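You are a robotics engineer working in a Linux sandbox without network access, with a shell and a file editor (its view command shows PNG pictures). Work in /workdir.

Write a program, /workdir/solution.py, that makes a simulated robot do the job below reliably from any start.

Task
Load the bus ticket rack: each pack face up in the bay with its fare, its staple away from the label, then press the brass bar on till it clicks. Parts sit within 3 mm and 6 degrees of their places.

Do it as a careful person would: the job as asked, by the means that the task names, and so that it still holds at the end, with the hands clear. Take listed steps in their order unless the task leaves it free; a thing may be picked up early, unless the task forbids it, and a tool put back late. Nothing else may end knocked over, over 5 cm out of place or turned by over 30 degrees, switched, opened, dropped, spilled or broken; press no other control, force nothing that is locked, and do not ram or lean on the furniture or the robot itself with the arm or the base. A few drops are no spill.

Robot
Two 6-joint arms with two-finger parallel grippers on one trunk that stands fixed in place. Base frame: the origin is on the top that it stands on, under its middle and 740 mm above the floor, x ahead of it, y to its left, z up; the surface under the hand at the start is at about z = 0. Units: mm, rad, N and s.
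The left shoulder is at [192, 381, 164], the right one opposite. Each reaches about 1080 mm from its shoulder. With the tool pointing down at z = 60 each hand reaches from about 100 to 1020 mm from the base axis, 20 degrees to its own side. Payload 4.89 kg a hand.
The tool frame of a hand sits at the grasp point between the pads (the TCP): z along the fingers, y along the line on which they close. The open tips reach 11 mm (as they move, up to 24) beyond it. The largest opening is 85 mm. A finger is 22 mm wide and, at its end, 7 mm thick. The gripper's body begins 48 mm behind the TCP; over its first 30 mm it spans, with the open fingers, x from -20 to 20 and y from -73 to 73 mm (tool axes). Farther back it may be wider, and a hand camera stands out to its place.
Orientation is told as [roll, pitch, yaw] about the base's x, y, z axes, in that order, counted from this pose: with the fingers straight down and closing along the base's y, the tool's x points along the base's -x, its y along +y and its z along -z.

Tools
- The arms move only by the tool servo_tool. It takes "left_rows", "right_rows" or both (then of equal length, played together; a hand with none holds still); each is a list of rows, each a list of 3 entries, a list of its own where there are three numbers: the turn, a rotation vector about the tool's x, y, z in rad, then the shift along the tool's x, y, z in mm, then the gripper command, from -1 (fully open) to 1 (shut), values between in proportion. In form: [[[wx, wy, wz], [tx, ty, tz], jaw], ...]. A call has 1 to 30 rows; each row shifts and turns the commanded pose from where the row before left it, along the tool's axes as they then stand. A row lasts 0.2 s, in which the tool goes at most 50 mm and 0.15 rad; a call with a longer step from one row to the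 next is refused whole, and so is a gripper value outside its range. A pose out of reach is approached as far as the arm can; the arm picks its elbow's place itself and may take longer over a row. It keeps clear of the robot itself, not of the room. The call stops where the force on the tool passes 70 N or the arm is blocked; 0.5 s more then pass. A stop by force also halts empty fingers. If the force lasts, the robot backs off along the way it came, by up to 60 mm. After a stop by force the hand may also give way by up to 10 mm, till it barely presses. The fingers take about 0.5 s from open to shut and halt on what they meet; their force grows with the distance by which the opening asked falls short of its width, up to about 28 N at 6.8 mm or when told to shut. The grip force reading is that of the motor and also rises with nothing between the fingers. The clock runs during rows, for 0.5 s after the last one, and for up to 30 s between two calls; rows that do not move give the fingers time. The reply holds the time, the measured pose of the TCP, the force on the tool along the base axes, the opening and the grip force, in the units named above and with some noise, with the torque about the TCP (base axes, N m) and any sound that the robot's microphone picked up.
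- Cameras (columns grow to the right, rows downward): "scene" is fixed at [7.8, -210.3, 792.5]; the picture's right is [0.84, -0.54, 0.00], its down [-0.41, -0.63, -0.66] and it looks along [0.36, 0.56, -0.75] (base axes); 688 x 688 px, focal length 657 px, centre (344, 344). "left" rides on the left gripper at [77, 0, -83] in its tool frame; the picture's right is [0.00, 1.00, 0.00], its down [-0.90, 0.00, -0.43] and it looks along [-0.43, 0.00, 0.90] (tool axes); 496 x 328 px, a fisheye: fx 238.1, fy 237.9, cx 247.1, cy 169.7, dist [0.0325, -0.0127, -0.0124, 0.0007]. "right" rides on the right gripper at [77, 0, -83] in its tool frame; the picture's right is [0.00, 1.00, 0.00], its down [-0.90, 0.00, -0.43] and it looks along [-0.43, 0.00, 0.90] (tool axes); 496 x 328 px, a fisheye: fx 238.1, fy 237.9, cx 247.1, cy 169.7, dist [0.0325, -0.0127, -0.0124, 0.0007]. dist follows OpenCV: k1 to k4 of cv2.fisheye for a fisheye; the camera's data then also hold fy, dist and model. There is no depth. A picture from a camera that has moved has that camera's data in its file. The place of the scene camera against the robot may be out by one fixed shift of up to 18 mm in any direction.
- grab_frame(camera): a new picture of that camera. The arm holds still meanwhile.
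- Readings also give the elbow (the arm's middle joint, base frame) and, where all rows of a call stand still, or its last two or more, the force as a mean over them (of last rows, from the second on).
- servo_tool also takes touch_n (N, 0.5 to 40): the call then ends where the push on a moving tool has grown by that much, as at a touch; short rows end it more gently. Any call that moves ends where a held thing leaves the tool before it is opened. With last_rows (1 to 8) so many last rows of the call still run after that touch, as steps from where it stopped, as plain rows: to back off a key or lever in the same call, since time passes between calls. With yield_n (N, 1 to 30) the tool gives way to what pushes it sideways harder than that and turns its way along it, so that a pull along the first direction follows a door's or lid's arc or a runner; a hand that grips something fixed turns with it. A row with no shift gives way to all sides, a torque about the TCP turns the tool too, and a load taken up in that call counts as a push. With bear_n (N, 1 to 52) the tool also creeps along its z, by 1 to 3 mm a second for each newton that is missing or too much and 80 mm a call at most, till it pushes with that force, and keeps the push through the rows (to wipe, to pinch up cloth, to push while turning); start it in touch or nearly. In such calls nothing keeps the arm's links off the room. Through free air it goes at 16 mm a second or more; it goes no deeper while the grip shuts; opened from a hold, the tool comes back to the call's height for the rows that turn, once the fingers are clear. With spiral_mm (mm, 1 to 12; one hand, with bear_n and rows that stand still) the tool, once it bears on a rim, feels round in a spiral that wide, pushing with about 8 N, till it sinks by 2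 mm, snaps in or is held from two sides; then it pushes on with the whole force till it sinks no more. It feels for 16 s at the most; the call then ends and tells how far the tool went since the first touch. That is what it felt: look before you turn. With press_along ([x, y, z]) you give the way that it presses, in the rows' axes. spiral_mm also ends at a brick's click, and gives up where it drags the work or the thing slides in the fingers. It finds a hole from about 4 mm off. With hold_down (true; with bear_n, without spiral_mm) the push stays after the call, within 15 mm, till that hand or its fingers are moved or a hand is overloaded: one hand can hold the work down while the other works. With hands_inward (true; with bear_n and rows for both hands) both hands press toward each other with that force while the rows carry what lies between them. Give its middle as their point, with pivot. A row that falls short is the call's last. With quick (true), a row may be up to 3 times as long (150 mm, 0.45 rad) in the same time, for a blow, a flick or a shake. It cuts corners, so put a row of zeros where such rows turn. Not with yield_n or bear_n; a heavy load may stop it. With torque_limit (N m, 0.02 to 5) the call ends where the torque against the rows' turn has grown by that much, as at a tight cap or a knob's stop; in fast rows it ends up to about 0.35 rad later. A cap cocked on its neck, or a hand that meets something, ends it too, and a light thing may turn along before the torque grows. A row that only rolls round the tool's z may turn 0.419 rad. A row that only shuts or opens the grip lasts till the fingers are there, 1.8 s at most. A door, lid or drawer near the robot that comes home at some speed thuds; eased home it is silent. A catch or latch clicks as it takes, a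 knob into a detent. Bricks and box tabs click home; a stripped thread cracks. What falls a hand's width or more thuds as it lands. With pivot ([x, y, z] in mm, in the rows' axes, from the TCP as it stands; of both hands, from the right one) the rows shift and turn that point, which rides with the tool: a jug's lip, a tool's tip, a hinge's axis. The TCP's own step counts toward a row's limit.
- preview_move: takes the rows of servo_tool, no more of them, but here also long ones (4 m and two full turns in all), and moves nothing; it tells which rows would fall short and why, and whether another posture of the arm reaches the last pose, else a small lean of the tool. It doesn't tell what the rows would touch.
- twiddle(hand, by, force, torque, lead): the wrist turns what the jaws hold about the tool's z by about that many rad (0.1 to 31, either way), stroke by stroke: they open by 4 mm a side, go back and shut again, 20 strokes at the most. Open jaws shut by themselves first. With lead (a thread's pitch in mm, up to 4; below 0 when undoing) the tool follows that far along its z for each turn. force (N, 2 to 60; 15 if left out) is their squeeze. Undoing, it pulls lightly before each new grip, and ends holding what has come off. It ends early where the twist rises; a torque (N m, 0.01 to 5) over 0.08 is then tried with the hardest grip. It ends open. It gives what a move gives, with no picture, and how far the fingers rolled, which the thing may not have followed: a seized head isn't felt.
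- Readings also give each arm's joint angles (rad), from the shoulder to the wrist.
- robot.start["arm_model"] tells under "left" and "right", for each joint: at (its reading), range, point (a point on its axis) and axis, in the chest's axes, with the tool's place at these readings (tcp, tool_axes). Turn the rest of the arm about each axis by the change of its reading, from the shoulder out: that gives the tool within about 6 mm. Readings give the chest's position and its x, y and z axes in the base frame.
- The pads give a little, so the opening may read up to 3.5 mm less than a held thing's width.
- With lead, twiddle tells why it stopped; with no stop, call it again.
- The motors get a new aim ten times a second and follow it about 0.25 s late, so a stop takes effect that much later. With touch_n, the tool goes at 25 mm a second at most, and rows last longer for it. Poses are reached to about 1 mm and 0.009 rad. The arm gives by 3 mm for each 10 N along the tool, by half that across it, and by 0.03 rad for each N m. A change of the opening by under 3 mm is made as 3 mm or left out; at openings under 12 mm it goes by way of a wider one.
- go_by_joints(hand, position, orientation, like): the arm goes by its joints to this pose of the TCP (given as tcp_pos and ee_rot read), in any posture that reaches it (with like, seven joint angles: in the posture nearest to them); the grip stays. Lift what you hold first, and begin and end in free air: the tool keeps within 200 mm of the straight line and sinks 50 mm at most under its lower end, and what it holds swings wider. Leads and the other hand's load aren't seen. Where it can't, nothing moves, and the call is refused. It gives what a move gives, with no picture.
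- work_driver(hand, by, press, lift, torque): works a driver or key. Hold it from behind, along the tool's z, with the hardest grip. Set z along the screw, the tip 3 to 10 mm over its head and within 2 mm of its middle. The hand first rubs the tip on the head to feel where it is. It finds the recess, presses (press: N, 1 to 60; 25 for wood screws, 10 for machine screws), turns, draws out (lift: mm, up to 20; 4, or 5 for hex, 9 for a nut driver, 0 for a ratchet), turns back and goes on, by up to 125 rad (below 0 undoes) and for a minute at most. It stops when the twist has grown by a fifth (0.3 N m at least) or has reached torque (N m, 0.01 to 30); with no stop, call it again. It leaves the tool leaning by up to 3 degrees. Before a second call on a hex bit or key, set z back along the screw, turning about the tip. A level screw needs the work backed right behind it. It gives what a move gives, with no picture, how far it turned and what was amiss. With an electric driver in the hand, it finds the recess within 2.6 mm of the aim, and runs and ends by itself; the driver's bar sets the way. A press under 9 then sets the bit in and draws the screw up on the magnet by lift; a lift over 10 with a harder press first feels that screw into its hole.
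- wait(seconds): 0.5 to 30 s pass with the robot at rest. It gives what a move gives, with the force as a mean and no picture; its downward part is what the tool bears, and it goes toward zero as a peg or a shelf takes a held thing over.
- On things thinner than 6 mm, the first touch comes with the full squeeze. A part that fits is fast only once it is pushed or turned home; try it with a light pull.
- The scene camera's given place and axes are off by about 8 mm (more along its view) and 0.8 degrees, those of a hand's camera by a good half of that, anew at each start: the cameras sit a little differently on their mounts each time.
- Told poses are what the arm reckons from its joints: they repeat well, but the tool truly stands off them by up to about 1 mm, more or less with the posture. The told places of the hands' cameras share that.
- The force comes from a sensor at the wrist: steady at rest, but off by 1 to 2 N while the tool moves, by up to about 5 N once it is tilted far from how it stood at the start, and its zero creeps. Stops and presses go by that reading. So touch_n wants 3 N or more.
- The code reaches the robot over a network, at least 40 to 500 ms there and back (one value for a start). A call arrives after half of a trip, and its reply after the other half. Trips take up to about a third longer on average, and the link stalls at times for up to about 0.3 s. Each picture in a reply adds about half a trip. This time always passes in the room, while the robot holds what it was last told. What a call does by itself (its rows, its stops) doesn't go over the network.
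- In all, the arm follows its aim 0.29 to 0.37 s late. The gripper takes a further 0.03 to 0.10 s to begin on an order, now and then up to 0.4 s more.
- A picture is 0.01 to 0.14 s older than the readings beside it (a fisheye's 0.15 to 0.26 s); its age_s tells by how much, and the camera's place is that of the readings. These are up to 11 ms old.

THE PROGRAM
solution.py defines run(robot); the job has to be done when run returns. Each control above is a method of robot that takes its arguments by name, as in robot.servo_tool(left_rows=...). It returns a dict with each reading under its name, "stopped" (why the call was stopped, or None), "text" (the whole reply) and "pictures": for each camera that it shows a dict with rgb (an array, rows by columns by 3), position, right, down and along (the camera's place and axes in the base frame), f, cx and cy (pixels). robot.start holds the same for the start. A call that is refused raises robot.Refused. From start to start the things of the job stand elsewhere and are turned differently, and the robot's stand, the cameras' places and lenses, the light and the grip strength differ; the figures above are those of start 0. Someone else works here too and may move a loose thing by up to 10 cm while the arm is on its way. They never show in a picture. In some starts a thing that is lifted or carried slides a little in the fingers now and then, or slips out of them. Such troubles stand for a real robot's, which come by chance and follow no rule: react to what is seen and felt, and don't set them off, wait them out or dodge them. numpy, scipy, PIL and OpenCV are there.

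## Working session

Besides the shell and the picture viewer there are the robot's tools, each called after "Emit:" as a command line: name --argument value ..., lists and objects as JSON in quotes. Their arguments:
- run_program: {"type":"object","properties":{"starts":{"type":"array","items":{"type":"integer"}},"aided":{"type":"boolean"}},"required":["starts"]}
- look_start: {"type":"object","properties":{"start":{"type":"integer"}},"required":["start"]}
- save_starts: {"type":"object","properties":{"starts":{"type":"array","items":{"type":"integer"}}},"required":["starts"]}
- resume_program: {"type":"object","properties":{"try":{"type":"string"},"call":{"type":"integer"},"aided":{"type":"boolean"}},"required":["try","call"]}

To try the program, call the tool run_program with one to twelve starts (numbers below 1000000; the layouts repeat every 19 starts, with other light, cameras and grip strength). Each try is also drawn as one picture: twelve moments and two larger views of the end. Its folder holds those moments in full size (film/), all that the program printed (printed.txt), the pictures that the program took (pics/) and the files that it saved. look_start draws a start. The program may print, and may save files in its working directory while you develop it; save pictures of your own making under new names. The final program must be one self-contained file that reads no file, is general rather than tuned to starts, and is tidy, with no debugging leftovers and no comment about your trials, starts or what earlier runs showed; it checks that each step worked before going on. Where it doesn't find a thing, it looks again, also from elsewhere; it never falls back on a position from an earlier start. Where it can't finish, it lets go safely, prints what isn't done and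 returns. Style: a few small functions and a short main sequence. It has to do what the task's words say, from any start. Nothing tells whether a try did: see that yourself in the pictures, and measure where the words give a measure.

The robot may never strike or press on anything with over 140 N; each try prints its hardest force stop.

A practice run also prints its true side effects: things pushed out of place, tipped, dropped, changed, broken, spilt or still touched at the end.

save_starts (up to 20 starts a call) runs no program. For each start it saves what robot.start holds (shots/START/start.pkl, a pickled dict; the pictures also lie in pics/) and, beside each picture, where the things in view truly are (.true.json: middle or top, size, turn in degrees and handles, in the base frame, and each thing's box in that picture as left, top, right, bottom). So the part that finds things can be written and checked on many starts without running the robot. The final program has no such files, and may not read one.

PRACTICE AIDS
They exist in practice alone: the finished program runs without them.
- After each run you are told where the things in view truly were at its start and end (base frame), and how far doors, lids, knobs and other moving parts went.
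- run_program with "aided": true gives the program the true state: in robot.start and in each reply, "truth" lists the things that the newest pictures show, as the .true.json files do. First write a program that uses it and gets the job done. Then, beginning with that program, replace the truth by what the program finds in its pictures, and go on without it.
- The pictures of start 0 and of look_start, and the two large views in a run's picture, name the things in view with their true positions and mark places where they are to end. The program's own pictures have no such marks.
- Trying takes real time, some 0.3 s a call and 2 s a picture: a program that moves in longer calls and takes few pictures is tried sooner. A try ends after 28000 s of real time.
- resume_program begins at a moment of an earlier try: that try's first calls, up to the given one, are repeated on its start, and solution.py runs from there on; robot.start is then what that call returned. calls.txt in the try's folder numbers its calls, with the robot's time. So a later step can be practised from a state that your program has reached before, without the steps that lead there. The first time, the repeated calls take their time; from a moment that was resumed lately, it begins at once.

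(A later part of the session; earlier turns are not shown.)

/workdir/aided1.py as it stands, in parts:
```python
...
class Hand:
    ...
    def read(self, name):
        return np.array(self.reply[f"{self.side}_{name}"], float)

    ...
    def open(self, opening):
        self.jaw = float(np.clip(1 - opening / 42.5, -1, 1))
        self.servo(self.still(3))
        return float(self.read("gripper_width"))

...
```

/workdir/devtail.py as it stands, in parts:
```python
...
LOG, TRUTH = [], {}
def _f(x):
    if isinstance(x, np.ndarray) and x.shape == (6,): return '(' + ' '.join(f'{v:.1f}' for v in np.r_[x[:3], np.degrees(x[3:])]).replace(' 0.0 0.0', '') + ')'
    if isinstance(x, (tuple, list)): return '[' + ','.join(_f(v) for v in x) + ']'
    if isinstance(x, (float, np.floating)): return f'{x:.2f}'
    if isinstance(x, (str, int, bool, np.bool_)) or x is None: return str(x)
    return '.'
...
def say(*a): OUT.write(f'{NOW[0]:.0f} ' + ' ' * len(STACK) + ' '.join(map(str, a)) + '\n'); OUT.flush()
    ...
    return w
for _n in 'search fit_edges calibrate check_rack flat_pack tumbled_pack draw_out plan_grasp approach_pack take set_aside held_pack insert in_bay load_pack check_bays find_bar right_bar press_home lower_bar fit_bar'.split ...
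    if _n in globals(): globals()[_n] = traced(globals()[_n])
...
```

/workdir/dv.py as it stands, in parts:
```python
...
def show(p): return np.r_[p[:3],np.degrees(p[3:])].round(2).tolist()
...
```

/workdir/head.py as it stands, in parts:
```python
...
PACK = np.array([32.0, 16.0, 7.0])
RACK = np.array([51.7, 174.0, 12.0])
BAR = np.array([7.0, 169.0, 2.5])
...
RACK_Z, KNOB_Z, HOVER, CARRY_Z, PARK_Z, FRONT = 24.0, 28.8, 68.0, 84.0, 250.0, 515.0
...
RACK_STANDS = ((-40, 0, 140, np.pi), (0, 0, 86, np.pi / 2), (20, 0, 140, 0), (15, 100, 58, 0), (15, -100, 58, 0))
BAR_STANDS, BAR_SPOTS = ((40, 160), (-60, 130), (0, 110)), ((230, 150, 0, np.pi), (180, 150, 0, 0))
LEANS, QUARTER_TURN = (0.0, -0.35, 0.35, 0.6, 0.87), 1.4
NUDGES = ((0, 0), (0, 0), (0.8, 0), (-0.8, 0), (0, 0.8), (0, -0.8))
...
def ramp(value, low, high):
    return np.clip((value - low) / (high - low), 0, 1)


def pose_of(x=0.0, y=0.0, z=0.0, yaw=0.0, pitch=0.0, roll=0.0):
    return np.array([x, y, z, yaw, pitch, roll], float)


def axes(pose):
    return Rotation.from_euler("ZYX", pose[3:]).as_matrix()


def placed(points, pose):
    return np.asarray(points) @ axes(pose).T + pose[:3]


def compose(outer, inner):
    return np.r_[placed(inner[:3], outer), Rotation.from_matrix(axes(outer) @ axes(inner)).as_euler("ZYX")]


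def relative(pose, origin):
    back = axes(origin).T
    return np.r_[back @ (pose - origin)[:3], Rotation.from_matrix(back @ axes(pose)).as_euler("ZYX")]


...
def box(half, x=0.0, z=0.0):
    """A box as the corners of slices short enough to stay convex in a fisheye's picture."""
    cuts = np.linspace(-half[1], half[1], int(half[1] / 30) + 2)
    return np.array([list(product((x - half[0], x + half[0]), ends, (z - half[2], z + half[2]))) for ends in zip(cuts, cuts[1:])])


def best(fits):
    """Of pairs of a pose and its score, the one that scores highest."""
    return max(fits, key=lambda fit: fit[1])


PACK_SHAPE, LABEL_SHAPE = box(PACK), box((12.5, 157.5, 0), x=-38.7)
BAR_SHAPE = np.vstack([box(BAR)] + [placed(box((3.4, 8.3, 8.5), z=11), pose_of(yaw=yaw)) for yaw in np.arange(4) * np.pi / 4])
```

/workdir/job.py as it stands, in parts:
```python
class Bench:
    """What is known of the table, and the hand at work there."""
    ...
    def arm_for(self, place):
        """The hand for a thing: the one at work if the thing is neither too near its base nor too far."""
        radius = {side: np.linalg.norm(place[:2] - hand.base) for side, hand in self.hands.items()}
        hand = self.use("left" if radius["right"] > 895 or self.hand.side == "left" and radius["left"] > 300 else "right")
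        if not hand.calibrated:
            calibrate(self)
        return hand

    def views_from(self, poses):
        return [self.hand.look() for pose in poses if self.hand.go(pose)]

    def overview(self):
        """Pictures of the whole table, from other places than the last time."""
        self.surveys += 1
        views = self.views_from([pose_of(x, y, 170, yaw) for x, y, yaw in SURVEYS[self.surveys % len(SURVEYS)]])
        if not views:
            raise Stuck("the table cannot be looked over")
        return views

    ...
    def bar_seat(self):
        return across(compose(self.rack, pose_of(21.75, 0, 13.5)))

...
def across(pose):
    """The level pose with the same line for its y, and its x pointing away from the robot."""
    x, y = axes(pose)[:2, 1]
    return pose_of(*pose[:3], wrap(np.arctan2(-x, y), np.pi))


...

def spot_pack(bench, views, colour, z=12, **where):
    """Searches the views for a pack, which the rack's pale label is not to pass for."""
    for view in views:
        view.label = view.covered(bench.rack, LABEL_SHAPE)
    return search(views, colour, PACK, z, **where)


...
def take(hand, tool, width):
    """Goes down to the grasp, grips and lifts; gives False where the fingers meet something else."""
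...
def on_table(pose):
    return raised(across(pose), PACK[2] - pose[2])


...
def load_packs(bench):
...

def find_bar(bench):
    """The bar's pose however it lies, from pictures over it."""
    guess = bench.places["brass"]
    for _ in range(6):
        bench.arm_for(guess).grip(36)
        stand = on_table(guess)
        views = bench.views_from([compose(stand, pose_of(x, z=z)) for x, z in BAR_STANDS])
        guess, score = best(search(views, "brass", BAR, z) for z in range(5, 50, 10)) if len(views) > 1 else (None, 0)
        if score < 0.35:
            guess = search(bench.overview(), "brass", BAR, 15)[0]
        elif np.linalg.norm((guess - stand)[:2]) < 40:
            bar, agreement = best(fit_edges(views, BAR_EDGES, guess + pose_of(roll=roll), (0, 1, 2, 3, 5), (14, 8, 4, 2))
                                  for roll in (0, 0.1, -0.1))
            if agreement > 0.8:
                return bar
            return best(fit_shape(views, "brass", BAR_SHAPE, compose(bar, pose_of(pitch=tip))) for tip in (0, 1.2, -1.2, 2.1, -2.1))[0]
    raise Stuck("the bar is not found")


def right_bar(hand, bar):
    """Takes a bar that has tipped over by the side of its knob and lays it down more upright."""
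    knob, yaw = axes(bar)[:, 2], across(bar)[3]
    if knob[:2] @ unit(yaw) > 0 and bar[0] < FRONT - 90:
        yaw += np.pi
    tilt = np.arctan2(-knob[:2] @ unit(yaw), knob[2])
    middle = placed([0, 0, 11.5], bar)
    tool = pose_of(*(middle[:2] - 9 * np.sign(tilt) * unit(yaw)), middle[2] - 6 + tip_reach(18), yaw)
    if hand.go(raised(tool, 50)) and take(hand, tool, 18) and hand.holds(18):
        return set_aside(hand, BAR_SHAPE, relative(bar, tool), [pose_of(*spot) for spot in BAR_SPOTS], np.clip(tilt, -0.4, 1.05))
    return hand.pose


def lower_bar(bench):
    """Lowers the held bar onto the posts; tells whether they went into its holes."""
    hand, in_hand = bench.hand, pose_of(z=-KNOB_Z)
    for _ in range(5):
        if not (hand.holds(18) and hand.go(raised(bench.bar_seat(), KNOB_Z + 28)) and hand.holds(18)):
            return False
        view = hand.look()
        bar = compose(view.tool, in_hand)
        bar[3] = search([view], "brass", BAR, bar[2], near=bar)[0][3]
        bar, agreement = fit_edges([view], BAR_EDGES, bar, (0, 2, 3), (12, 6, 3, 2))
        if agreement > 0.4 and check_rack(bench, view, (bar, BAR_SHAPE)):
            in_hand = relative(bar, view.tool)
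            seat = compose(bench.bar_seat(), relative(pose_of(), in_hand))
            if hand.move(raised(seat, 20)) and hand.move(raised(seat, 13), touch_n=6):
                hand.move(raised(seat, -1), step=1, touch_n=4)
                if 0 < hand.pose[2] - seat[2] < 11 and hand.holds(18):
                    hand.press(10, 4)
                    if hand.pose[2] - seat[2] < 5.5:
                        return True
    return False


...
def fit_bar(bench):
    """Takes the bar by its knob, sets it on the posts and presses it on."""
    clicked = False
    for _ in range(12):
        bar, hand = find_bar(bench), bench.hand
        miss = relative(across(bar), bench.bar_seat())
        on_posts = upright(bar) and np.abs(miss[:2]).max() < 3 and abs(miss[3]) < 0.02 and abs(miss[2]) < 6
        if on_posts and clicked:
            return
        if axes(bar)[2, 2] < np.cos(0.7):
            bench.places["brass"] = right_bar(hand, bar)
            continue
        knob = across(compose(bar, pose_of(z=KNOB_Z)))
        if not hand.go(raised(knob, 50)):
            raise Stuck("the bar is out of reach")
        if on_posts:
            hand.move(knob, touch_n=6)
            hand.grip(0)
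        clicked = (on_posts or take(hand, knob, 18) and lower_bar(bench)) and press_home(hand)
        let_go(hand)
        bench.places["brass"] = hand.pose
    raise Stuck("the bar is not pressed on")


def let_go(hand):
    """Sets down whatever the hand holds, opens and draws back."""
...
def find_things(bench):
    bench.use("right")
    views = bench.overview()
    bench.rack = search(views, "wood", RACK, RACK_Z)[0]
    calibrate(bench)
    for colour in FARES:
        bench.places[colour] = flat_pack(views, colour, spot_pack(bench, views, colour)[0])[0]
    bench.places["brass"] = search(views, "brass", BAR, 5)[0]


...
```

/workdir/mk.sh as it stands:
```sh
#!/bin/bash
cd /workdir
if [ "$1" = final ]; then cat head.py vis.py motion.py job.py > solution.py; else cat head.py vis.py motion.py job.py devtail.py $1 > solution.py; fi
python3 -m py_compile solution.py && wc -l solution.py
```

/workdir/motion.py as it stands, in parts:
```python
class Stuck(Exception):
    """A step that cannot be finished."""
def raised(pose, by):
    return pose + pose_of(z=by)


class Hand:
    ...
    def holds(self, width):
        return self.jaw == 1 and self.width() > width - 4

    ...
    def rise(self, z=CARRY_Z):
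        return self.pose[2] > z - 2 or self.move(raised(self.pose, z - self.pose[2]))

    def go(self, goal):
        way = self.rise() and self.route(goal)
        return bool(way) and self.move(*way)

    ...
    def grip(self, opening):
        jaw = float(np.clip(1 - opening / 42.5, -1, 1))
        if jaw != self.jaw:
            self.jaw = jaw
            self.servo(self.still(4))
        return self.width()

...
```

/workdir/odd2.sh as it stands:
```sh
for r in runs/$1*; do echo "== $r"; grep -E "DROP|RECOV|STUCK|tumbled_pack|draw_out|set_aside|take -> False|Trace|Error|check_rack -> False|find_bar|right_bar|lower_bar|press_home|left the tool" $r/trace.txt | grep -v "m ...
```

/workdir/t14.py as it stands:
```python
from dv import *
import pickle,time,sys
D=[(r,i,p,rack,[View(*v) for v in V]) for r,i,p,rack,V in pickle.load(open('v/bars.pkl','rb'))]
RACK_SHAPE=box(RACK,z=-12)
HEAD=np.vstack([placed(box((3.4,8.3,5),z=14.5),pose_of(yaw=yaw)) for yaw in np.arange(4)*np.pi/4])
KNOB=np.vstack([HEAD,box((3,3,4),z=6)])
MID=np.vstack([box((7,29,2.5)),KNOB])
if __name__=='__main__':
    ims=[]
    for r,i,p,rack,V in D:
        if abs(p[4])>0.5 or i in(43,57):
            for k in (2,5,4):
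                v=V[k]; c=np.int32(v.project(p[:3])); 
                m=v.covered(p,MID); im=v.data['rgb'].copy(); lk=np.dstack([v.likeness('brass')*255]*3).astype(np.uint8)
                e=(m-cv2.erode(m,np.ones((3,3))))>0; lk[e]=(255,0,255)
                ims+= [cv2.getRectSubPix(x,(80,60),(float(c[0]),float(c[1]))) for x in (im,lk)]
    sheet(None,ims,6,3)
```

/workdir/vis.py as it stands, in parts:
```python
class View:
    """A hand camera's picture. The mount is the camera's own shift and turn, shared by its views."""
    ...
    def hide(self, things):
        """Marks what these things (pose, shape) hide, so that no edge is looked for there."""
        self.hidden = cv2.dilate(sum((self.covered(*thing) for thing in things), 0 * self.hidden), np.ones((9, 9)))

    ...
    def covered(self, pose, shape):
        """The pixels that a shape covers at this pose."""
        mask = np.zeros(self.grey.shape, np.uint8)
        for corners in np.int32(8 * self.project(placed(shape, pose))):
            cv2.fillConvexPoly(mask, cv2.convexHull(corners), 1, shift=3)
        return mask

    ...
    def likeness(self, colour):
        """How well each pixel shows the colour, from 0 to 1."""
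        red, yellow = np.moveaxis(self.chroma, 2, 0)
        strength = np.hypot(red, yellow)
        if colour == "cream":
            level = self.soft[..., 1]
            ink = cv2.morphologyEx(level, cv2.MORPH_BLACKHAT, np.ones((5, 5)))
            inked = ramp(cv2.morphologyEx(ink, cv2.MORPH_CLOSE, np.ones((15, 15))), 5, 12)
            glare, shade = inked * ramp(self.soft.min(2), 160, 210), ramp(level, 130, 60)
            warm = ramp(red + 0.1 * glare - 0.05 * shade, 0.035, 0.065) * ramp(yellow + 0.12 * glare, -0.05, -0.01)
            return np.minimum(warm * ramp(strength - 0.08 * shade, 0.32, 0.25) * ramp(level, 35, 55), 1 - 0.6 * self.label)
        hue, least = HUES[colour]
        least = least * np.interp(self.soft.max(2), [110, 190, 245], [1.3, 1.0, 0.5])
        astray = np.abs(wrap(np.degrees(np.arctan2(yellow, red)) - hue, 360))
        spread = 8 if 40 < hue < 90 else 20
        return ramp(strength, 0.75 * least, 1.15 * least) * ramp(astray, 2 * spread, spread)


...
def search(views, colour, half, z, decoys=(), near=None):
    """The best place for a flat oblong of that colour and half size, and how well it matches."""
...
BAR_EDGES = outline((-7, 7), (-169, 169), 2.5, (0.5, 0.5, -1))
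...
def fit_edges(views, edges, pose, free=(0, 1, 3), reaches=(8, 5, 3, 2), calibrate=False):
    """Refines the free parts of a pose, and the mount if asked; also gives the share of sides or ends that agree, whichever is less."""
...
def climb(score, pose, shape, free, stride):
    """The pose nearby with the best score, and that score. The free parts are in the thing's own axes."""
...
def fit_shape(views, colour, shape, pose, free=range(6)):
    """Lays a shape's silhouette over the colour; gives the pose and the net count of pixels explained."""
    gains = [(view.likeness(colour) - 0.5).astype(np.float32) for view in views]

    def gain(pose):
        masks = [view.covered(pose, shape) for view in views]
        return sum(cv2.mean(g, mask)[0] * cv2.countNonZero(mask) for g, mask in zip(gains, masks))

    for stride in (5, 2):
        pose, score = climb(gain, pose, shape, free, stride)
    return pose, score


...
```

View /workdir/v/a.png

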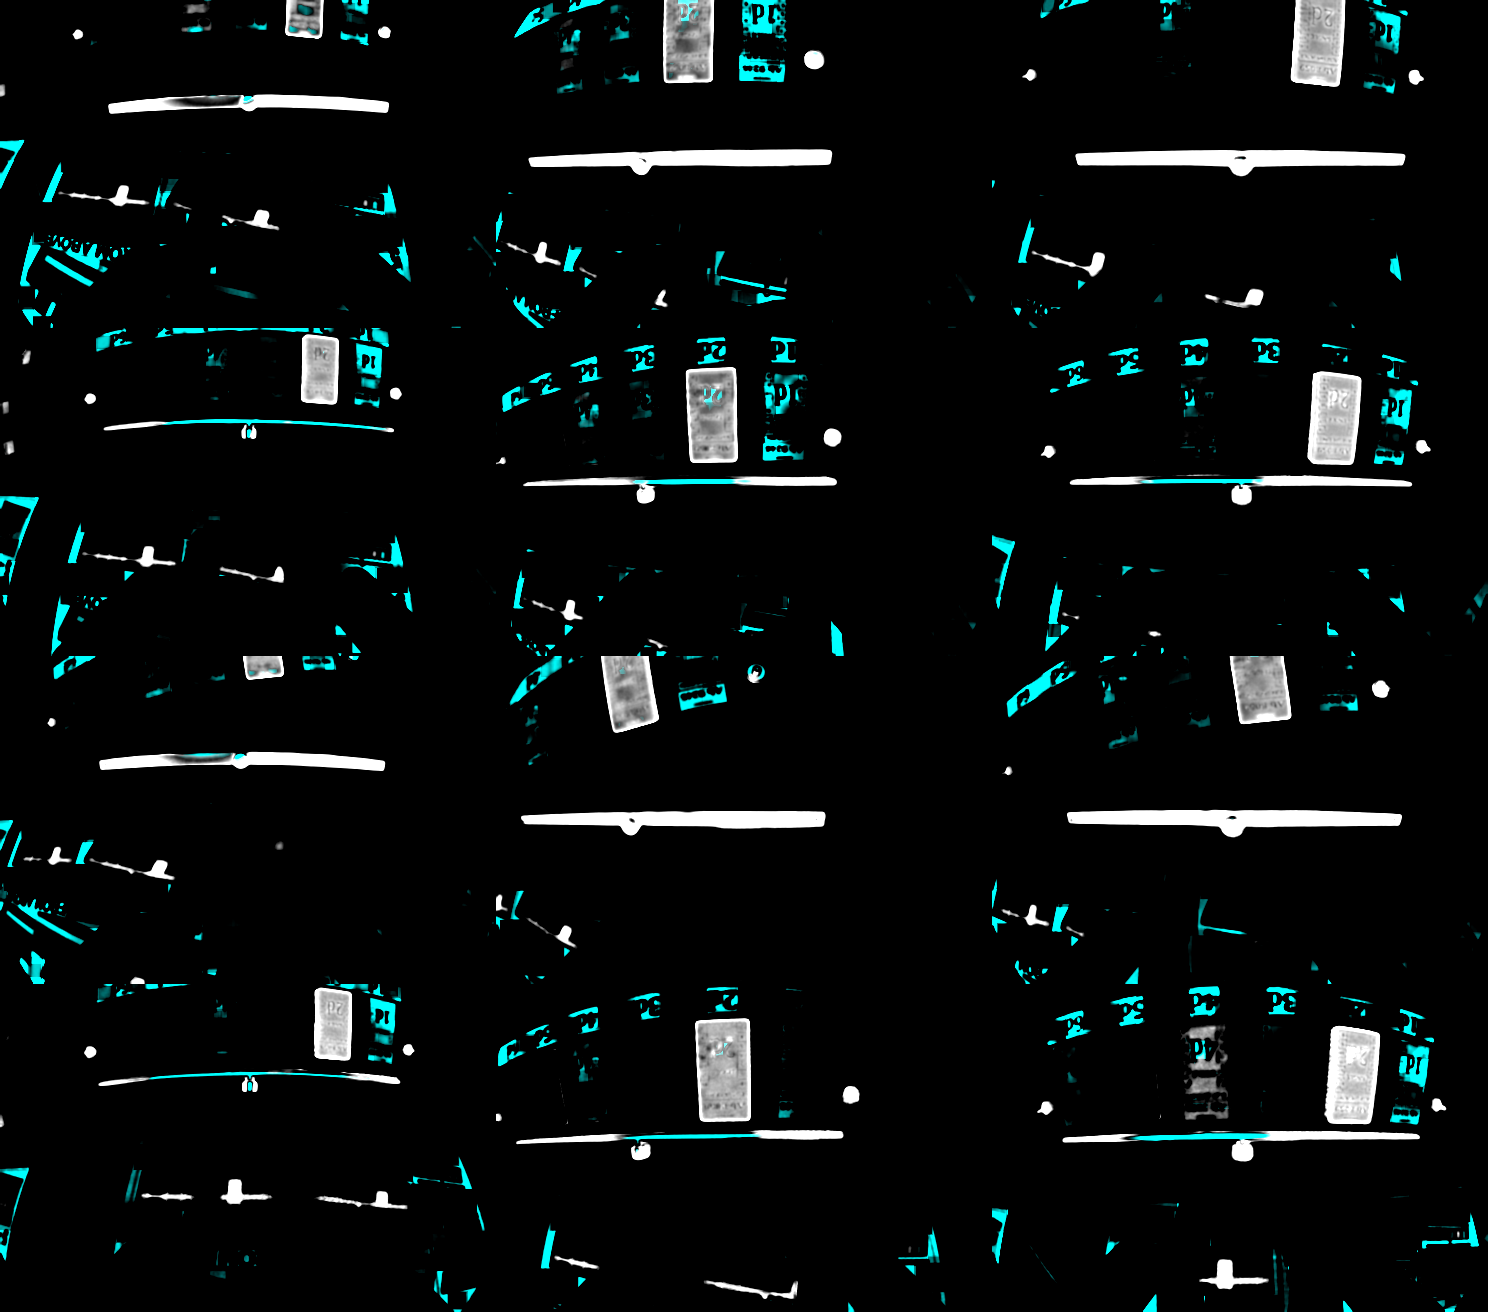

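```bash
cd /workdir && cat > t17.py <<'E'
from t14 import *
_lk=View.likeness
def likeness(self,colour):
    l=_lk(self,colour)
    if colour=='brass':
        glint=ramp(cv2.morphologyEx(self.soft.min(2),cv2.MORPH_TOPHAT,np.ones((13,13))),30,60)*ramp(self.soft[...,0],200,225)
        l=np.maximum(l,glint*(1-self.label))
    return l
View.likeness=likeness
HEAD=np.vstack([placed(box((3.4,8.3,5.5),z=13.5),pose_of(yaw=yaw)) for yaw in np.arange(4)*np.pi/4])
KNOB=np.vstack([HEAD,box((3,3,4),z=6)])
MID=np.vstack([box((7,29,2.5)),KNOB]); FULL=np.vstack([box(BAR),KNOB])
def fit_shape2(views,colour,shape,pose,free=range(6)):
    gains=[((view.likeness(colour)-0.5)*(1-view.hidden)).astype(np.float32) for view in views]
    def gain(pose):
        masks=[view.covered(pose,shape) for view in views]
        return sum(cv2.mean(g,mask)[0]*cv2.countNonZero(mask) for g,mask in zip(gains,masks))
    for stride in (5,2): pose,score=climb(gain,pose,shape,free,stride)
    return pose,score
tilt=lambda q: round(np.degrees(np.arctan2(axes(q)[0,2],axes(q)[2,2])))
for r,i,p,rack,VV in D:
    t=time.time()
    if len(sys.argv)>2 and (r[-2:],i) not in (('54',43),('54',57),('54',78),('55',43),('56',49),('56',70),('54',71)): continue
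    V=[VV[k] for k in eval(sys.argv[1])]
    for v in V: v.label=v.covered(rack,LABEL_SHAPE)
    guess,score=best(search(V,"brass",BAR,z) for z in range(5,50,10))
    bar,a=best(fit_edges(V,BAR_EDGES,guess+pose_of(roll=roll),(0,1,2,3,5),(14,8,4,2)) for roll in (0,0.1,-0.1))
    print(r[-2:],i,'true',show(across(p))[:4],tilt(p),'| search',show(guess)[:4],round(score,2),'edges',show(bar),round(a,2))
    if a<0.85:
        if a>0.5: guess=bar
        if guess[2]<20:
            for v in V: v.hidden=v.covered(rack,RACK_SHAPE)
        F=[fit_shape2(V,"brass",FULL,compose(guess,pose_of(pitch=tip))) for tip in (0,1.3,-1.3,2.1,-2.1)]
        for q,g in sorted(F,key=lambda f:-f[1])[:3]: print('   full',show(across(q))[:4],tilt(q),round(g),round(time.time()-t,1))
        F=[fit_shape2(V,"brass",MID,q,(0,2,4)) for q,g in F]
        for q,g in sorted(F,key=lambda f:-f[1])[:3]: print('    mid',show(across(q))[:4],tilt(q),round(g),round(time.time()-t,1))
E
python3 t17.py "(0,2,3)" s; echo; python3 t17.py "(0,1,2,3)" s
```

```text
54 43 true [444.7, 204.7, 7.4, 2.0] 79 | search [448.0, 210.0, 5.0, 0.86] 0.34 edges [440.99, 204.2, 7.71, 1.15, 0.0, -1.04] 0.25
   full [447.06, 204.59, 2.96, 1.84] 73 1432 7.6
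   full [447.15, 204.97, 2.79, 2.01] 72 1424 7.6
   full [446.95, 206.02, 3.42, 1.43] -107 1214 7.6
    mid [445.97, 204.52, 5.43, 1.84] 78 568 8.2
    mid [446.01, 203.33, 5.74, 1.77] 77 561 8.2
    mid [444.95, 204.78, 8.6, 2.01] 75 551 8.2
54 57 true [409.0, 187.0, 41.5, 6.0] 0 | search [408.0, 192.0, 45.0, 6.28] 0.78 edges [407.74, 187.36, 41.55, 6.47, 0.0, 2.21] 0.72
   full [409.25, 187.27, 40.7, 6.77] -4 8000 7.1
   full [408.81, 186.85, 41.59, 6.86] 6 7978 7.1
   full [408.39, 187.08, 42.33, 6.88] -2 7946 7.1
    mid [408.6, 186.81, 41.9, 6.86] -5 1578 7.6
    mid [409.43, 187.29, 40.78, 6.77] -6 1578 7.6
    mid [408.39, 187.09, 42.18, 6.88] -4 1576 7.6
54 71 true [448.0, 198.0, 2.5, 4.0] 0 | search [448.0, 200.0, 5.0, 3.57] 0.9 edges [447.21, 198.58, 2.36, 3.71, 0.0, 0.12] 0.81
   full [446.88, 198.92, 1.84, 4.05] 0 5602 6.8
   full [446.93, 199.43, 1.62, 3.55] -52 5399 6.8
   full [446.25, 201.39, 4.85, 3.58] -157 5391 6.8
    mid [446.46, 198.88, 2.41, 4.05] 0 1250 7.3
    mid [446.27, 199.4, 2.92, 3.55] 0 1250 7.3
    mid [446.09, 198.58, 5.09, 3.97] 156 1113 7.3
54 78 true [444.0, 189.0, 2.5, 2.0] 0 | search [444.0, 192.0, 5.0, 2.22] 0.73 edges [443.26, 189.27, 2.46, 2.59, 0.0, 0.12] 0.62
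   full [442.42, 189.36, 2.65, 2.81] -1 3891 7.6
   full [441.9, 189.9, 4.59, 2.58] 158 3724 7.6
   full [443.1, 190.84, 1.64, 2.45] -56 3722 7.6
    mid [442.64, 189.37, 2.46, 2.81] -2 921 8.1
    mid [442.07, 190.8, 3.67, 2.45] -1 906 8.1
    mid [442.33, 192.73, 11.24, 2.37] -130 793 8.1
55 43 true [424.0, 213.0, 2.5, 10.0] 0 | search [424.0, 216.0, 5.0, 9.0] 0.67 edges [423.42, 212.87, 2.2, 9.54, 0.0, 0.04] 0.6
   full [422.84, 212.83, 1.86, 9.75] -2 3347 6.9
   full [421.72, 211.28, 5.69, 9.19] 156 3197 6.9
   full [420.93, 216.32, 6.11, 8.81] -163 3167 6.9
    mid [422.73, 212.81, 2.24, 9.75] -1 644 7.4
    mid [421.41, 216.57, 12.33, 8.81] -132 561 7.4
    mid [420.57, 211.11, 7.1, 9.19] 152 518 7.4
56 49 true [450.7, 238.4, 7.4, -3.0] 79 | search [454.0, 242.0, 5.0, -1.85] 0.29 edges [455.33, 257.36, -14.75, -2.43, 0.0, 0.26] 0.11
   full [449.74, 238.03, 2.36, -2.18] 83 1114 7.3
   full [448.21, 241.37, 7.33, -2.2] -97 977 7.3
   full [446.65, 239.11, 4.56, -2.22] 104 934 7.3
    mid [447.68, 237.98, 7.72, -2.18] 84 404 7.8
    mid [447.82, 239.0, 7.5, -2.22] 84 402 7.8
    mid [448.74, 239.32, 3.25, -2.15] 50 254 7.8
56 70 true [429.8, 239.3, 41.5, -2.0] 122 | search [432.0, 240.0, 35.0, -1.85] 0.74 edges [427.5, 238.14, 41.46, -1.72, 0.0, 0.42] 0.25
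   full [429.62, 239.47, 38.13, -1.76] 109 6979 7.0
   full [430.86, 240.26, 35.6, -1.87] 110 6880 7.0
   full [431.38, 238.52, 35.44, -1.41] 18 6463 7.0
    mid [429.88, 240.3, 38.2, -1.87] 106 1412 7.5
    mid [430.31, 239.45, 36.67, -1.76] 103 1410 7.5
    mid [438.65, 238.48, 20.62, -1.41] 1 1321 7.5

54 43 true [444.7, 204.7, 7.4, 2.0] 79 | search [448.0, 208.0, 5.0, 0.86] 0.36 edges [439.49, 204.95, 11.52, 1.58, 0.0, -0.02] 0.39
   full [447.64, 205.39, 1.63, 1.46] 72 2087 8.2
   full [446.85, 205.14, 3.74, 2.03] 73 2084 8.2
   full [446.37, 205.41, 4.86, 1.61] -108 1768 8.2
    mid [447.34, 205.17, 3.46, 2.03] 68 670 8.7
    mid [446.09, 205.37, 7.27, 1.46] 65 660 8.7
    mid [446.53, 204.22, 3.85, 2.2] 73 659 8.7
54 57 true [409.0, 187.0, 41.5, 6.0] 0 | search [408.0, 192.0, 45.0, 4.93] 0.79 edges [407.71, 187.41, 41.46, 6.49, 0.0, 2.23] 0.7
   full [409.48, 187.02, 40.25, 6.8] -2 10155 7.9
   full [409.15, 187.89, 40.62, 6.53] -4 10145 7.9
   full [409.12, 187.0, 40.76, 6.83] 4 10111 7.9
    mid [409.45, 187.89, 41.59, 6.53] -8 2042 8.5
    mid [409.56, 186.98, 41.47, 6.8] -8 2022 8.5
    mid [408.79, 186.93, 41.31, 6.83] -5 2009 8.5
54 71 true [448.0, 198.0, 2.5, 4.0] 0 | search [448.0, 200.0, 5.0, 3.57] 0.87 edges [447.23, 198.54, 2.35, 3.71, 0.0, 0.15] 0.78
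   full [446.89, 198.59, 1.77, 4.01] -1 6879 7.6
   full [446.84, 198.06, 1.92, 3.83] -48 6606 7.6
   full [446.96, 198.78, 1.6, 3.9] -46 6606 7.6
    mid [446.52, 198.75, 2.32, 3.9] -1 1551 8.3
    mid [446.53, 198.56, 2.33, 4.01] -1 1549 8.3
    mid [446.09, 198.0, 3.29, 3.83] 0 1541 8.3
54 78 true [444.0, 189.0, 2.5, 2.0] 0 | search [444.0, 192.0, 5.0, 2.22] 0.66 edges [443.24, 189.24, 2.49, 2.59, 0.0, 0.15] 0.62
   full [442.39, 189.76, 2.67, 2.74] 0 4604 7.8
   full [442.87, 189.64, 2.12, 2.58] -51 4350 7.8
   full [442.36, 190.34, 2.82, 2.43] 143 4323 7.8
    mid [442.35, 189.75, 2.86, 2.74] 0 1133 8.5
    mid [442.72, 191.22, 11.55, 2.47] -126 933 8.5
    mid [441.91, 190.32, 4.98, 2.43] 156 928 8.5
55 43 true [424.0, 213.0, 2.5, 10.0] 0 | search [424.0, 216.0, 5.0, 9.0] 0.62 edges [423.39, 212.84, 2.2, 9.54, 0.0, 0.07] 0.58
   full [422.89, 212.91, 1.97, 9.76] -1 4026 7.9
   full [423.03, 211.45, 2.22, 9.71] -55 3805 7.9
   full [423.04, 211.98, 1.89, 9.35] 136 3781 7.9
    mid [422.13, 212.77, 2.63, 9.76] 1 835 8.6
    mid [420.18, 212.03, 8.26, 8.5] 153 686 8.6
    mid [423.59, 213.83, 10.4, 9.34] -123 683 8.6
56 49 true [450.7, 238.4, 7.4, -3.0] 79 | search [454.0, 242.0, 5.0, -1.85] 0.28 edges [455.05, 256.55, -13.41, -2.42, 0.0, 0.38] 0.15
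   full [449.83, 239.33, 3.39, -1.85] 83 1338 7.6
   full [445.15, 238.56, 9.07, -3.21] 101 1251 7.6
   full [448.12, 240.11, 6.77, -2.55] -96 1156 7.6
    mid [447.5, 238.39, 7.72, -3.21] 83 416 8.3
    mid [449.13, 239.3, 5.08, -1.85] 82 409 8.3
    mid [448.17, 240.72, 6.87, -2.1] 81 363 8.3
56 70 true [429.8, 239.3, 41.5, -2.0] 122 | search [432.0, 238.0, 35.0, -1.85] 0.76 edges [427.33, 239.82, 42.09, -1.76, 0.0, 0.31] 0.42
   full [429.91, 239.51, 38.23, -1.73] 105 9069 7.5
   full [431.54, 239.94, 35.05, -1.63] 106 8906 7.5
   full [431.25, 239.19, 35.95, -1.59] 17 8475 7.5
    mid [429.81, 239.51, 38.22, -1.73] 106 1899 8.1
    mid [431.64, 239.93, 35.09, -1.63] 111 1852 8.1
    mid [438.8, 239.04, 20.52, -1.59] -1 1762 8.1
```

```bash
cd /workdir && for f in head vis motion job; do cp $f.py bak/${f}_015.py; done && python3 - <<'E'
import re
def sub(f,a,b,n=1):
    s=open(f).read(); assert s.count(a)>=1,(f,a); 
    if n==1: assert s.count(a)==1,(f,a,s.count(a))
    open(f,'w').write(s.replace(a,b))
sub('head.py','''BAR_STANDS, BAR_SPOTS = ((40, 160), (-60, 130), (0, 110)), ((230, 150, 0, np.pi), (180, 150, 0, 0))
''','''BAR_STANDS = ((0, -90, 95, 0), (0, 90, 95, 0), (40, 0, 160, 0), (-40, 0, 110, np.pi))
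BAR_SPOTS = ((230, 150, 0, np.pi), (180, 150, 0, 0))
''')
sub('head.py','''PACK_SHAPE, LABEL_SHAPE = box(PACK), box((12.5, 157.5, 0), x=-38.7)
BAR_SHAPE = np.vstack([box(BAR)] + [placed(box((3.4, 8.3, 8.5), z=11), pose_of(yaw=yaw)) for yaw in np.arange(4) * np.pi / 4])
''','''PACK_SHAPE, RACK_SHAPE, LABEL_SHAPE = box(PACK), box(RACK, z=-RACK[2]), box((12.5, 157.5, 0), x=-38.7)
KNOB_HEAD = [placed(box((3.4, 8.3, 5.5), z=13.5), pose_of(yaw=yaw)) for yaw in np.arange(4) * np.pi / 4]
BAR_SHAPE = np.vstack([box(BAR), box((3, 3, 4), z=6), *KNOB_HEAD])
''')
sub('vis.py','''        return ramp(strength, 0.75 * least, 1.15 * least) * ramp(astray, 2 * spread, spread)
''','''        tinted = ramp(strength, 0.75 * least, 1.15 * least) * ramp(astray, 2 * spread, spread)
        if colour != "brass":
            return tinted
        glint = ramp(cv2.morphologyEx(self.soft.min(2), cv2.MORPH_TOPHAT, np.ones((13, 13))), 30, 60)
        return np.maximum(tinted, glint * ramp(self.soft[..., 0], 200, 225) * (1 - self.label))
''')
sub('vis.py','''    gains = [(view.likeness(colour) - 0.5).astype(np.float32) for view in views]
''','''    gains = [np.maximum(view.likeness(colour) - 0.5, view.hidden - 1).astype(np.float32) for view in views]
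''')
sub('job.py','''def spot_pack(bench, views, colour, z=12, **where):
    """Searches the views for a pack, which the rack's pale label is not to pass for."""
    for view in views:
        view.label = view.covered(bench.rack, LABEL_SHAPE)
    return search(views, colour, PACK, z, **where)
''','''def spot(bench, views, colour, z=12, **where):
    """Searches the views for a pack or the bar, which the rack's pale label is not to pass for."""
    for view in views:
        view.label = view.covered(bench.rack, LABEL_SHAPE)
    return search(views, colour, BAR if colour == "brass" else PACK, z, **where)
''')
sub('job.py','spot_pack(','spot(',0)
s=open('job.py').read()
a=s.index('def find_bar'); b=s.index('def right_bar')
s=s[:a]+'''def tumbled_bar(bench, views, guess):
    """The bar's pose where it has tipped over or the rack hides its edges."""
    for view in views:
        view.hide([(bench.rack, RACK_SHAPE)] * (guess[2] < 20))
    return best(fit_shape(views, "brass", BAR_SHAPE, compose(guess, pose_of(pitch=tip))) for tip in (0, 1.3, -1.3, 2.1, -2.1))[0]


def find_bar(bench):
    """The bar's pose however it lies, from pictures over it."""
    guess = bench.places["brass"]
    for _ in range(6):
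        bench.arm_for(guess).grip(36)
        stands = [compose(on_table(guess), pose_of(*stand)) for stand in BAR_STANDS]
        views, expected = bench.views_from(stands[:3]), guess
        guess, score = best(spot(bench, views, "brass", z) for z in range(5, 50, 10)) if len(views) > 1 else (None, 0)
        if score < 0.2:
            guess = spot(bench, bench.overview(), "brass")[0]
        elif np.linalg.norm((guess - expected)[:2]) < 30:
            bar, agreement = best(fit_edges(views, BAR_EDGES, guess + pose_of(roll=roll), (0, 1, 2, 3, 5), (14, 8, 4, 2))
                                  for roll in (0, 0.1, -0.1))
            if agreement > 0.8:
                return bar
            return tumbled_bar(bench, views + bench.views_from(stands[3:]), bar if agreement > 0.5 else guess)
    raise Stuck("the bar is not found")


'''+s[b:]
open('job.py','w').write(s)
sub('job.py','''def lower_bar(bench):
    """Lowers the held bar onto the posts; tells whether they went into its holes."""
    hand, in_hand = bench.hand, pose_of(z=-KNOB_Z)
''','''def knob_grasp(bench, bar):
    """The tool's pose on the knob, set off to one side where a finger would come down on the rack."""
    knob = across(compose(bar, pose_of(z=KNOB_Z)))
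    beside = relative(knob, across(bench.rack))[0]
    return compose(knob, pose_of(5 * np.sign(beside) * (bar[2] < 20 and abs(beside) < RACK[0] + 17)))


def lower_bar(bench, in_hand):
    """Lowers the held bar onto the posts; tells whether they went into its holes."""
    hand = bench.hand
''')
sub('job.py','search([view], "brass", BAR, bar[2], near=bar)','spot(bench, [view], "brass", bar[2], near=bar)')
sub('job.py','''        knob = across(compose(bar, pose_of(z=KNOB_Z)))
        if not hand.go''','''        knob = knob_grasp(bench, bar)
        if not hand.go''')
sub('job.py','and lower_bar(bench)) and','and lower_bar(bench, pose_of(*relative(bar, knob)[:3]))) and')
sub('job.py','search(views, "brass", BAR, 5)[0]','spot(bench, views, "brass", 5)[0]')
E
grep -n "spot" job.py
```

```text
104:def spot(bench, views, colour, z=12, **where):
124:    middle = best(spot(bench, views, colour, z, near=guess) for z in (10, 25, 40))[0]
191:            pack, sure = flat_pack(views, colour, spot(bench, views, colour, decoys=decoys)[0])[0], False
202:        guess, score = spot(bench, [view], colour, decoys=decoys, near=pack)
224:def free_spots(bench, colour):
227:    spots = [pose_of(x, y) for x in range(170, 291, 30) for y in range(0, 271, 30)]
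229:    def clearance(spot):
230:        from_rack = np.linalg.norm(np.maximum(np.abs(relative(spot, bench.rack)[:2]) - RACK[:2], 0))
231:        return min([from_rack + 25] + [np.linalg.norm(spot[:2] - other) for other in others])
232:    return [spot + pose_of(yaw=yaw) for spot in sorted(spots, key=clearance)[:-7:-1] for yaw in (-np.pi / 2, np.pi / 2, np.pi, 0)]
235:def set_aside(hand, shape, in_hand, spots, turn):
236:    """Lays the held thing on the first spot in reach, leaning the tool further by the turn; tells where it is."""
238:    for spot in spots:
239:        tool = pose_of(yaw=spot[3], pitch=hand.pose[4] + turn)
241:        tool[:3] = spot[:3] - [*corners.mean((0, 1))[:2], corners[..., 2].min()]
308:            bench.places[colour] = on_table(set_aside(hand, PACK_SHAPE, in_hand, free_spots(bench, colour), turn))
356:        guess, score = best(spot(bench, views, "brass", z) for z in range(5, 50, 10)) if len(views) > 1 else (None, 0)
358:            guess = spot(bench, bench.overview(), "brass")[0]
377:        return set_aside(hand, BAR_SHAPE, relative(bar, tool), [pose_of(*spot) for spot in BAR_SPOTS], np.clip(tilt, -0.4, 1.05))
396:        bar[3] = spot(bench, [view], "brass", bar[2], near=bar)[0][3]
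458:        bench.places[colour] = flat_pack(views, colour, spot(bench, views, colour)[0])[0]
459:    bench.places["brass"] = spot(bench, views, "brass", 5)[0]
```

```bash
cd /workdir && sed -i 's/spot(bench/pick_out(bench/g' job.py && python3 - <<'E'
s=open('job.py').read()
a='''    for view in views:
        view.hide([(bench.rack, RACK_SHAPE)] * (guess[2] < 20))
'''
b='''    for view in views:
        view.hide([(bench.rack, RACK_SHAPE)] if guess[2] < 20 else [])
'''
assert a in s
open('job.py','w').write(s.replace(a,b))
E
cat > x_bar.py <<'E'
def experiment(robot):
    rng = np.random.default_rng(int(robot.start['pictures']['scene']['rgb'][::7, ::7].sum()))
    bench = Bench(robot)
    find_things(bench)
    load_packs(bench)
    try:
        for k in range(9):
            bar, hand = find_bar(bench), bench.hand
            t = TRUTH['keeper bar']
            say('TRUE', len(LOG), t['centre'], t['yaw'], t['tilt'], 'EST', placed([0, 0, 8.5], bar).round(1), round(np.degrees(np.arccos(axes(bar)[2, 2]))),
                'RACK', [v['centre'] for n, v in TRUTH.items() if 'rack' in n])
            if axes(bar)[2, 2] < np.cos(0.7):
                bench.places['brass'] = right_bar(hand, bar); continue
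            knob = knob_grasp(bench, bar)
            hand.go(raised(knob, 50))
            if take(hand, knob, 18) and hand.holds(18):
                goal = compose(raised(bench.bar_seat(), KNOB_Z + 28), pose_of(rng.choice([0, 4, -6, 20, 25, 30, 34, 40]), rng.uniform(-10, 10), 0, rng.uniform(-0.04, 0.04)))
                hand.go(goal); hand.grip(36); hand.rise(120)
                say('DROP bar', _f(relative(goal, bench.bar_seat())))
            bench.places['brass'] = hand.pose
        fit_bar(bench)
        print('Done')
    except Stuck as e:
        say('STUCK', e); print(e)
    let_go(bench.hand)
E
sed -i 's/find_bar right_bar/find_bar tumbled_bar right_bar/' devtail.py; sed -i 's/"DROP|/"TRUE|DROP|/' odd2.sh; ./mk.sh x_bar.py
```

```text
1004 solution.py
```

Emit:
run_program --starts '[57,61,68,71]' --aided true

```text
start 57: the program ran to its end; ended at 1525 s after 988 calls; force stops 1, the hardest at 83 N; side effects: none; picture: runs/016_start57/film.png
truly, at the start (base frame, mm): ticket rack middle [373.0, 225.0, 23.0], turned -87.0 degrees; cream ticket pack middle [213.0, 200.0, 7.0], turned 85.0 degrees; yellow ticket pack middle [366.0, 474.0, 7.0], turned -10.0 degrees; purple ticket pack middle [225.0, 112.0, 7.0], turned -42.0 degrees; orange ticket pack middle [260.0, 342.0, 7.0], turned -92.0 degrees; green ticket pack middle [96.0, 313.0, 7.0], turned -102.0 degrees; blue ticket pack middle [234.0, 285.0, 7.0], turned -106.0 degrees; keeper bar middle [468.0, 239.0, 11.0], turned -89.0 degrees; leaflet middle [618.0, 213.0, 133.0], turned -93.0 degrees; letter r block middle [325.0, -112.0, 12.0], turned -101.0 degrees; letter k block middle [455.0, -175.0, 12.0], turned -95.0 degrees; letter j block middle [390.0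, -175.0, 12.0], turned -93.0 degrees; letter l block middle [325.0, -175.0, 12.0], turned -96.0 degrees; letter u block middle [260.0, -112.0, 12.0], turned -83.0 degrees; letter u block middle [260.0, -175.0, 12.0], turned -101.0 degrees; leaflet middle [639.0, -330.0, 133.0], turned -90.0 degrees
truly, at the end (base frame, mm): ticket rack middle [240.0, 170.0, 23.0], turned -18.0 degrees; cream ticket pack middle [123.0, 215.0, 27.0], turned -18.0 degrees; yellow ticket pack middle [171.0, 200.0, 27.0], turned -18.0 degrees; purple ticket pack middle [219.0, 184.0, 27.0], turned -18.0 degrees; orange ticket pack middle [266.0, 169.0, 27.0], turned -18.0 degrees; green ticket pack middle [313.0, 154.0, 27.0], turned -18.0 degrees; blue ticket pack middle [361.0, 138.0, 27.0], turned -18.0 degrees; keeper bar middle [247.0, 190.0, 46.0], turned -18.0 degrees; letter u block middle [260.0, -112.0, 12.0], turned -83.0 degrees; letter r block middle [325.0, -112.0, 12.0], turned -101.0 degrees; leaflet middle [626.0, 213.0, 133.0], turned -92.0 degrees; letter u block middle [260.0, -175.0, 12.0], turned -101.0 degrees; letter l block middle [325.0, -175.0, 12.0], turned -96.0 degrees; letter j block middle [390.0, -175.0, 12.0], turned -93.0 degrees; letter k block middle [455.0, -175.0, 12.0], turned -95.0 degrees
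the bar is not pressed on

start 61: the program ran to its end; ended at 959 s after 429 calls; force stops 0; side effects: none; picture: runs/016_start61/film.png
truly, at the start (base frame, mm): ticket rack middle [379.0, 189.0, 23.0], turned -86.0 degrees; cream ticket pack middle [289.0, 518.0, 7.0], turned -64.0 degrees; yellow ticket pack middle [250.0, 255.0, 7.0], turned 179.0 degrees; purple ticket pack middle [269.0, 1.0, 7.0], turned 9.0 degrees; orange ticket pack middle [195.0, 353.0, 7.0], turned 100.0 degrees; green ticket pack middle [256.0, 141.0, 7.0], turned -59.0 degrees; blue ticket pack middle [147.0, 280.0, 7.0], turned 113.0 degrees; keeper bar middle [514.0, 290.0, 11.0], turned -91.0 degrees; leaflet middle [643.0, 213.0, 133.0], turned -91.0 degrees; letter k block middle [455.0, -175.0, 12.0], turned -95.0 degrees; letter r block middle [325.0, -112.0, 12.0], turned -101.0 degrees; letter j block middle [390.0, -175.0, 12.0], turned -93.0 degrees; letter l block middle [325.0, -175.0, 12.0], turned -96.0 degrees; letter u block middle [260.0, -112.0, 12.0], turned -83.0 degrees; letter u block middle [260.0, -175.0, 12.0], turned -101.0 degrees; leaflet middle [639.0, -330.0, 133.0], turned -90.0 degrees
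truly, at the end (base frame, mm): ticket rack middle [379.0, 188.0, 23.0], turned -86.0 degrees; cream ticket pack middle [378.0, 313.0, 27.0], turned -86.0 degrees; yellow ticket pack middle [381.0, 264.0, 27.0], turned -86.0 degrees; purple ticket pack middle [384.0, 214.0, 27.0], turned -86.0 degrees; orange ticket pack middle [388.0, 164.0, 27.0], turned -86.0 degrees; green ticket pack middle [391.0, 114.0, 27.0], turned -87.0 degrees; blue ticket pack middle [395.0, 65.0, 27.0], turned -86.0 degrees; keeper bar middle [400.0, 190.0, 46.0], turned 94.0 degrees; leaflet middle [643.0, 213.0, 133.0], turned -91.0 degrees; letter r block middle [325.0, -112.0, 12.0], turned -101.0 degrees; letter u block middle [260.0, -112.0, 12.0], turned -83.0 degrees; letter j block middle [390.0, -175.0, 12.0], turned -93.0 degrees; letter l block middle [325.0, -175.0, 12.0], turned -96.0 degrees; letter k block middle [455.0, -175.0, 12.0], turned -95.0 degrees; letter u block middle [260.0, -175.0, 12.0], turned -101.0 degrees
Done

start 68: the program ran to its end; ended at 296 s after 262 calls; force stops 0; side effects: none; picture: runs/016_start68/film.png
truly, at the start (base frame, mm): ticket rack middle [367.0, 162.0, 23.0], turned 91.0 degrees; cream ticket pack middle [173.0, 158.0, 7.0], turned -170.0 degrees; yellow ticket pack middle [256.0, 297.0, 7.0], turned 99.0 degrees; purple ticket pack middle [133.0, 248.0, 7.0], turned -168.0 degrees; orange ticket pack middle [183.0, 370.0, 7.0], turned -49.0 degrees; green ticket pack middle [247.0, 155.0, 7.0], turned 21.0 degrees; blue ticket pack middle [283.0, -82.0, 7.0], turned -7.0 degrees; keeper bar middle [481.0, 103.0, 11.0], turned 93.0 degrees; leaflet middle [629.0, 184.0, 133.0], turned -93.0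 degrees; letter r block middle [325.0, -162.0, 12.0], turned -101.0 degrees; letter k block middle [455.0, -225.0, 12.0], turned -95.0 degrees; letter j block middle [390.0, -225.0, 12.0], turned -93.0 degrees; letter u block middle [260.0, -162.0, 12.0], turned -83.0 degrees; letter l block middle [325.0, -225.0, 12.0], turned -96.0 degrees; letter u block middle [260.0, -225.0, 12.0], turned -101.0 degrees
truly, at the end (base frame, mm): ticket rack middle [367.0, 162.0, 23.0], turned 91.0 degrees; cream ticket pack middle [173.0, 158.0, 7.0], turned -170.0 degrees; yellow ticket pack middle [361.0, 87.0, 27.0], turned 91.0 degrees; purple ticket pack middle [361.0, 137.0, 27.0], turned 91.0 degrees; orange ticket pack middle [359.0, 188.0, 27.0], turned 91.0 degrees; green ticket pack middle [358.0, 237.0, 27.0], turned 91.0 degrees; blue ticket pack middle [357.0, 287.0, 27.0], turned 91.0 degrees; keeper bar middle [481.0, 103.0, 11.0], turned 93.0 degrees; leaflet middle [629.0, 184.0, 133.0], turned -93.0 degrees; letter r block middle [325.0, -162.0, 12.0], turned -101.0 degrees; letter u block middle [260.0, -162.0, 12.0], turned -83.0 degrees; letter j block middle [390.0, -225.0, 12.0], turned -93.0 degrees; letter l block middle [325.0, -225.0, 12.0], turned -96.0 degrees; letter k block middle [455.0, -225.0, 12.0], turned -95.0 degrees
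Traceback (most recent call last):
  File "solution.py", line 977, in run
    try: (experiment if 'experiment' in globals() else _run)(robot)
         ~~~~~~~~~~~~~~~~~~~~~~~~~~~~~~~~~~~~~~~~~~~~~~~~~~~^^^^^^^
  File "solution.py", line 984, in experiment
    load_packs(bench)
    ~~~~~~~~~~^^^^^^^
  File "solution.py", line 788, in load_packs
    load_pack(bench, colour)
    ~~~~~~~~~^^^^^^^^^^^^^^^
  File "solution.py", line 945, in w
    try: r = fn(*a, **k)
             ~~^^^^^^^^^
  File "solution.py", line 753, in load_pack
    pack, (tool, width, turn) = approach_pack(bench, colour, blocked)
                                ~~~~~~~~~~~~~^^^^^^^^^^^^^^^^^^^^^^^^
  File "solution.py", line 945, in w
    try: r = fn(*a, **k)
             ~~^^^^^^^^^
  File "solution.py", line 648, in approach_pack
    pack, sure = draw_out(hand, pack), False
                 ~~~~~~~~^^^^^^^^^^^^
  File "solution.py", line 945, in w
    try: r = fn(*a, **k)
             ~~^^^^^^^^^
  File "solution.py", line 635, in draw_out
    raise Stuck("a pack is out of reach")
<run_path>.Stuck: a pack is out of reach

start 71: the program ran to its end; ended at 266 s after 200 calls; force stops 0; side effects: none; picture: runs/016_start71/film.png
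truly, at the start (base frame, mm): ticket rack middle [377.0, 230.0, 23.0], turned -90.0 degrees; cream ticket pack middle [186.0, 240.0, 7.0], turned -178.0 degrees; yellow ticket pack middle [299.0, 518.0, 7.0], turned -148.0 degrees; purple ticket pack middle [393.0, -42.0, 7.0], turned 20.0 degrees; orange ticket pack middle [250.0, 395.0, 7.0], turned -37.0 degrees; green ticket pack middle [271.0, 87.0, 7.0], turned 104.0 degrees; blue ticket pack middle [158.0, 21.0, 7.0], turned 54.0 degrees; keeper bar middle [485.0, 285.0, 11.0], turned -94.0 degrees; leaflet middle [626.0, 131.0, 133.0], turned -89.0 degrees; letter k block middle [455.0, -175.0, 12.0], turned -95.0 degrees; letter r block middle [325.0, -112.0, 12.0], turned -101.0 degrees; letter j block middle [390.0, -175.0, 12.0], turned -93.0 degrees; letter l block middle [325.0, -175.0, 12.0], turned -96.0 degrees; letter u block middle [260.0, -112.0, 12.0], turned -83.0 degrees; letter u block middle [260.0, -175.0, 12.0], turned -101.0 degrees; leaflet middle [639.0, -330.0, 133.0], turned -90.0 degrees
truly, at the end (base frame, mm): ticket rack middle [378.0, 230.0, 23.0], turned -90.0 degrees; cream ticket pack middle [186.0, 240.0, 7.0], turned -178.0 degrees; yellow ticket pack middle [299.0, 518.0, 7.0], turned -148.0 degrees; purple ticket pack middle [385.0, 255.0, 27.0], turned -90.0 degrees; orange ticket pack middle [385.0, 205.0, 27.0], turned -90.0 degrees; green ticket pack middle [385.0, 155.0, 27.0], turned -90.0 degrees; blue ticket pack middle [385.0, 105.0, 27.0], turned -90.0 degrees; keeper bar middle [485.0, 285.0, 11.0], turned -94.0 degrees; leaflet middle [626.0, 131.0, 133.0], turned -89.0 degrees; letter r block middle [325.0, -112.0, 12.0], turned -101.0 degrees; letter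 j block middle [390.0, -175.0, 12.0], turned -93.0 degrees; letter k block middle [455.0, -175.0, 12.0], turned -95.0 degrees; letter u block middle [260.0, -175.0, 12.0], turned -101.0 degrees
Traceback (most recent call last):
  File "solution.py", line 977, in run
    try: (experiment if 'experiment' in globals() else _run)(robot)
         ~~~~~~~~~~~~~~~~~~~~~~~~~~~~~~~~~~~~~~~~~~~~~~~~~~~^^^^^^^
  File "solution.py", line 984, in experiment
    load_packs(bench)
    ~~~~~~~~~~^^^^^^^
  File "solution.py", line 788, in load_packs
    load_pack(bench, colour)
    ~~~~~~~~~^^^^^^^^^^^^^^^
  File "solution.py", line 945, in w
    try: r = fn(*a, **k)
             ~~^^^^^^^^^
  File "solution.py", line 753, in load_pack
    pack, (tool, width, turn) = approach_pack(bench, colour, blocked)
                                ~~~~~~~~~~~~~^^^^^^^^^^^^^^^^^^^^^^^^
  File "solution.py", line 945, in w
    try: r = fn(*a, **k)
             ~~^^^^^^^^^
  File "solution.py", line 648, in approach_pack
    pack, sure = draw_out(hand, pack), False
                 ~~~~~~~~^^^^^^^^^^^^
  File "solution.py", line 945, in w
    try: r = fn(*a, **k)
             ~~^^^^^^^^^
  File "solution.py", line 635, in draw_out
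    raise Stuck("a pack is out of reach")
<run_path>.Stuck: a pack is out of reach
```

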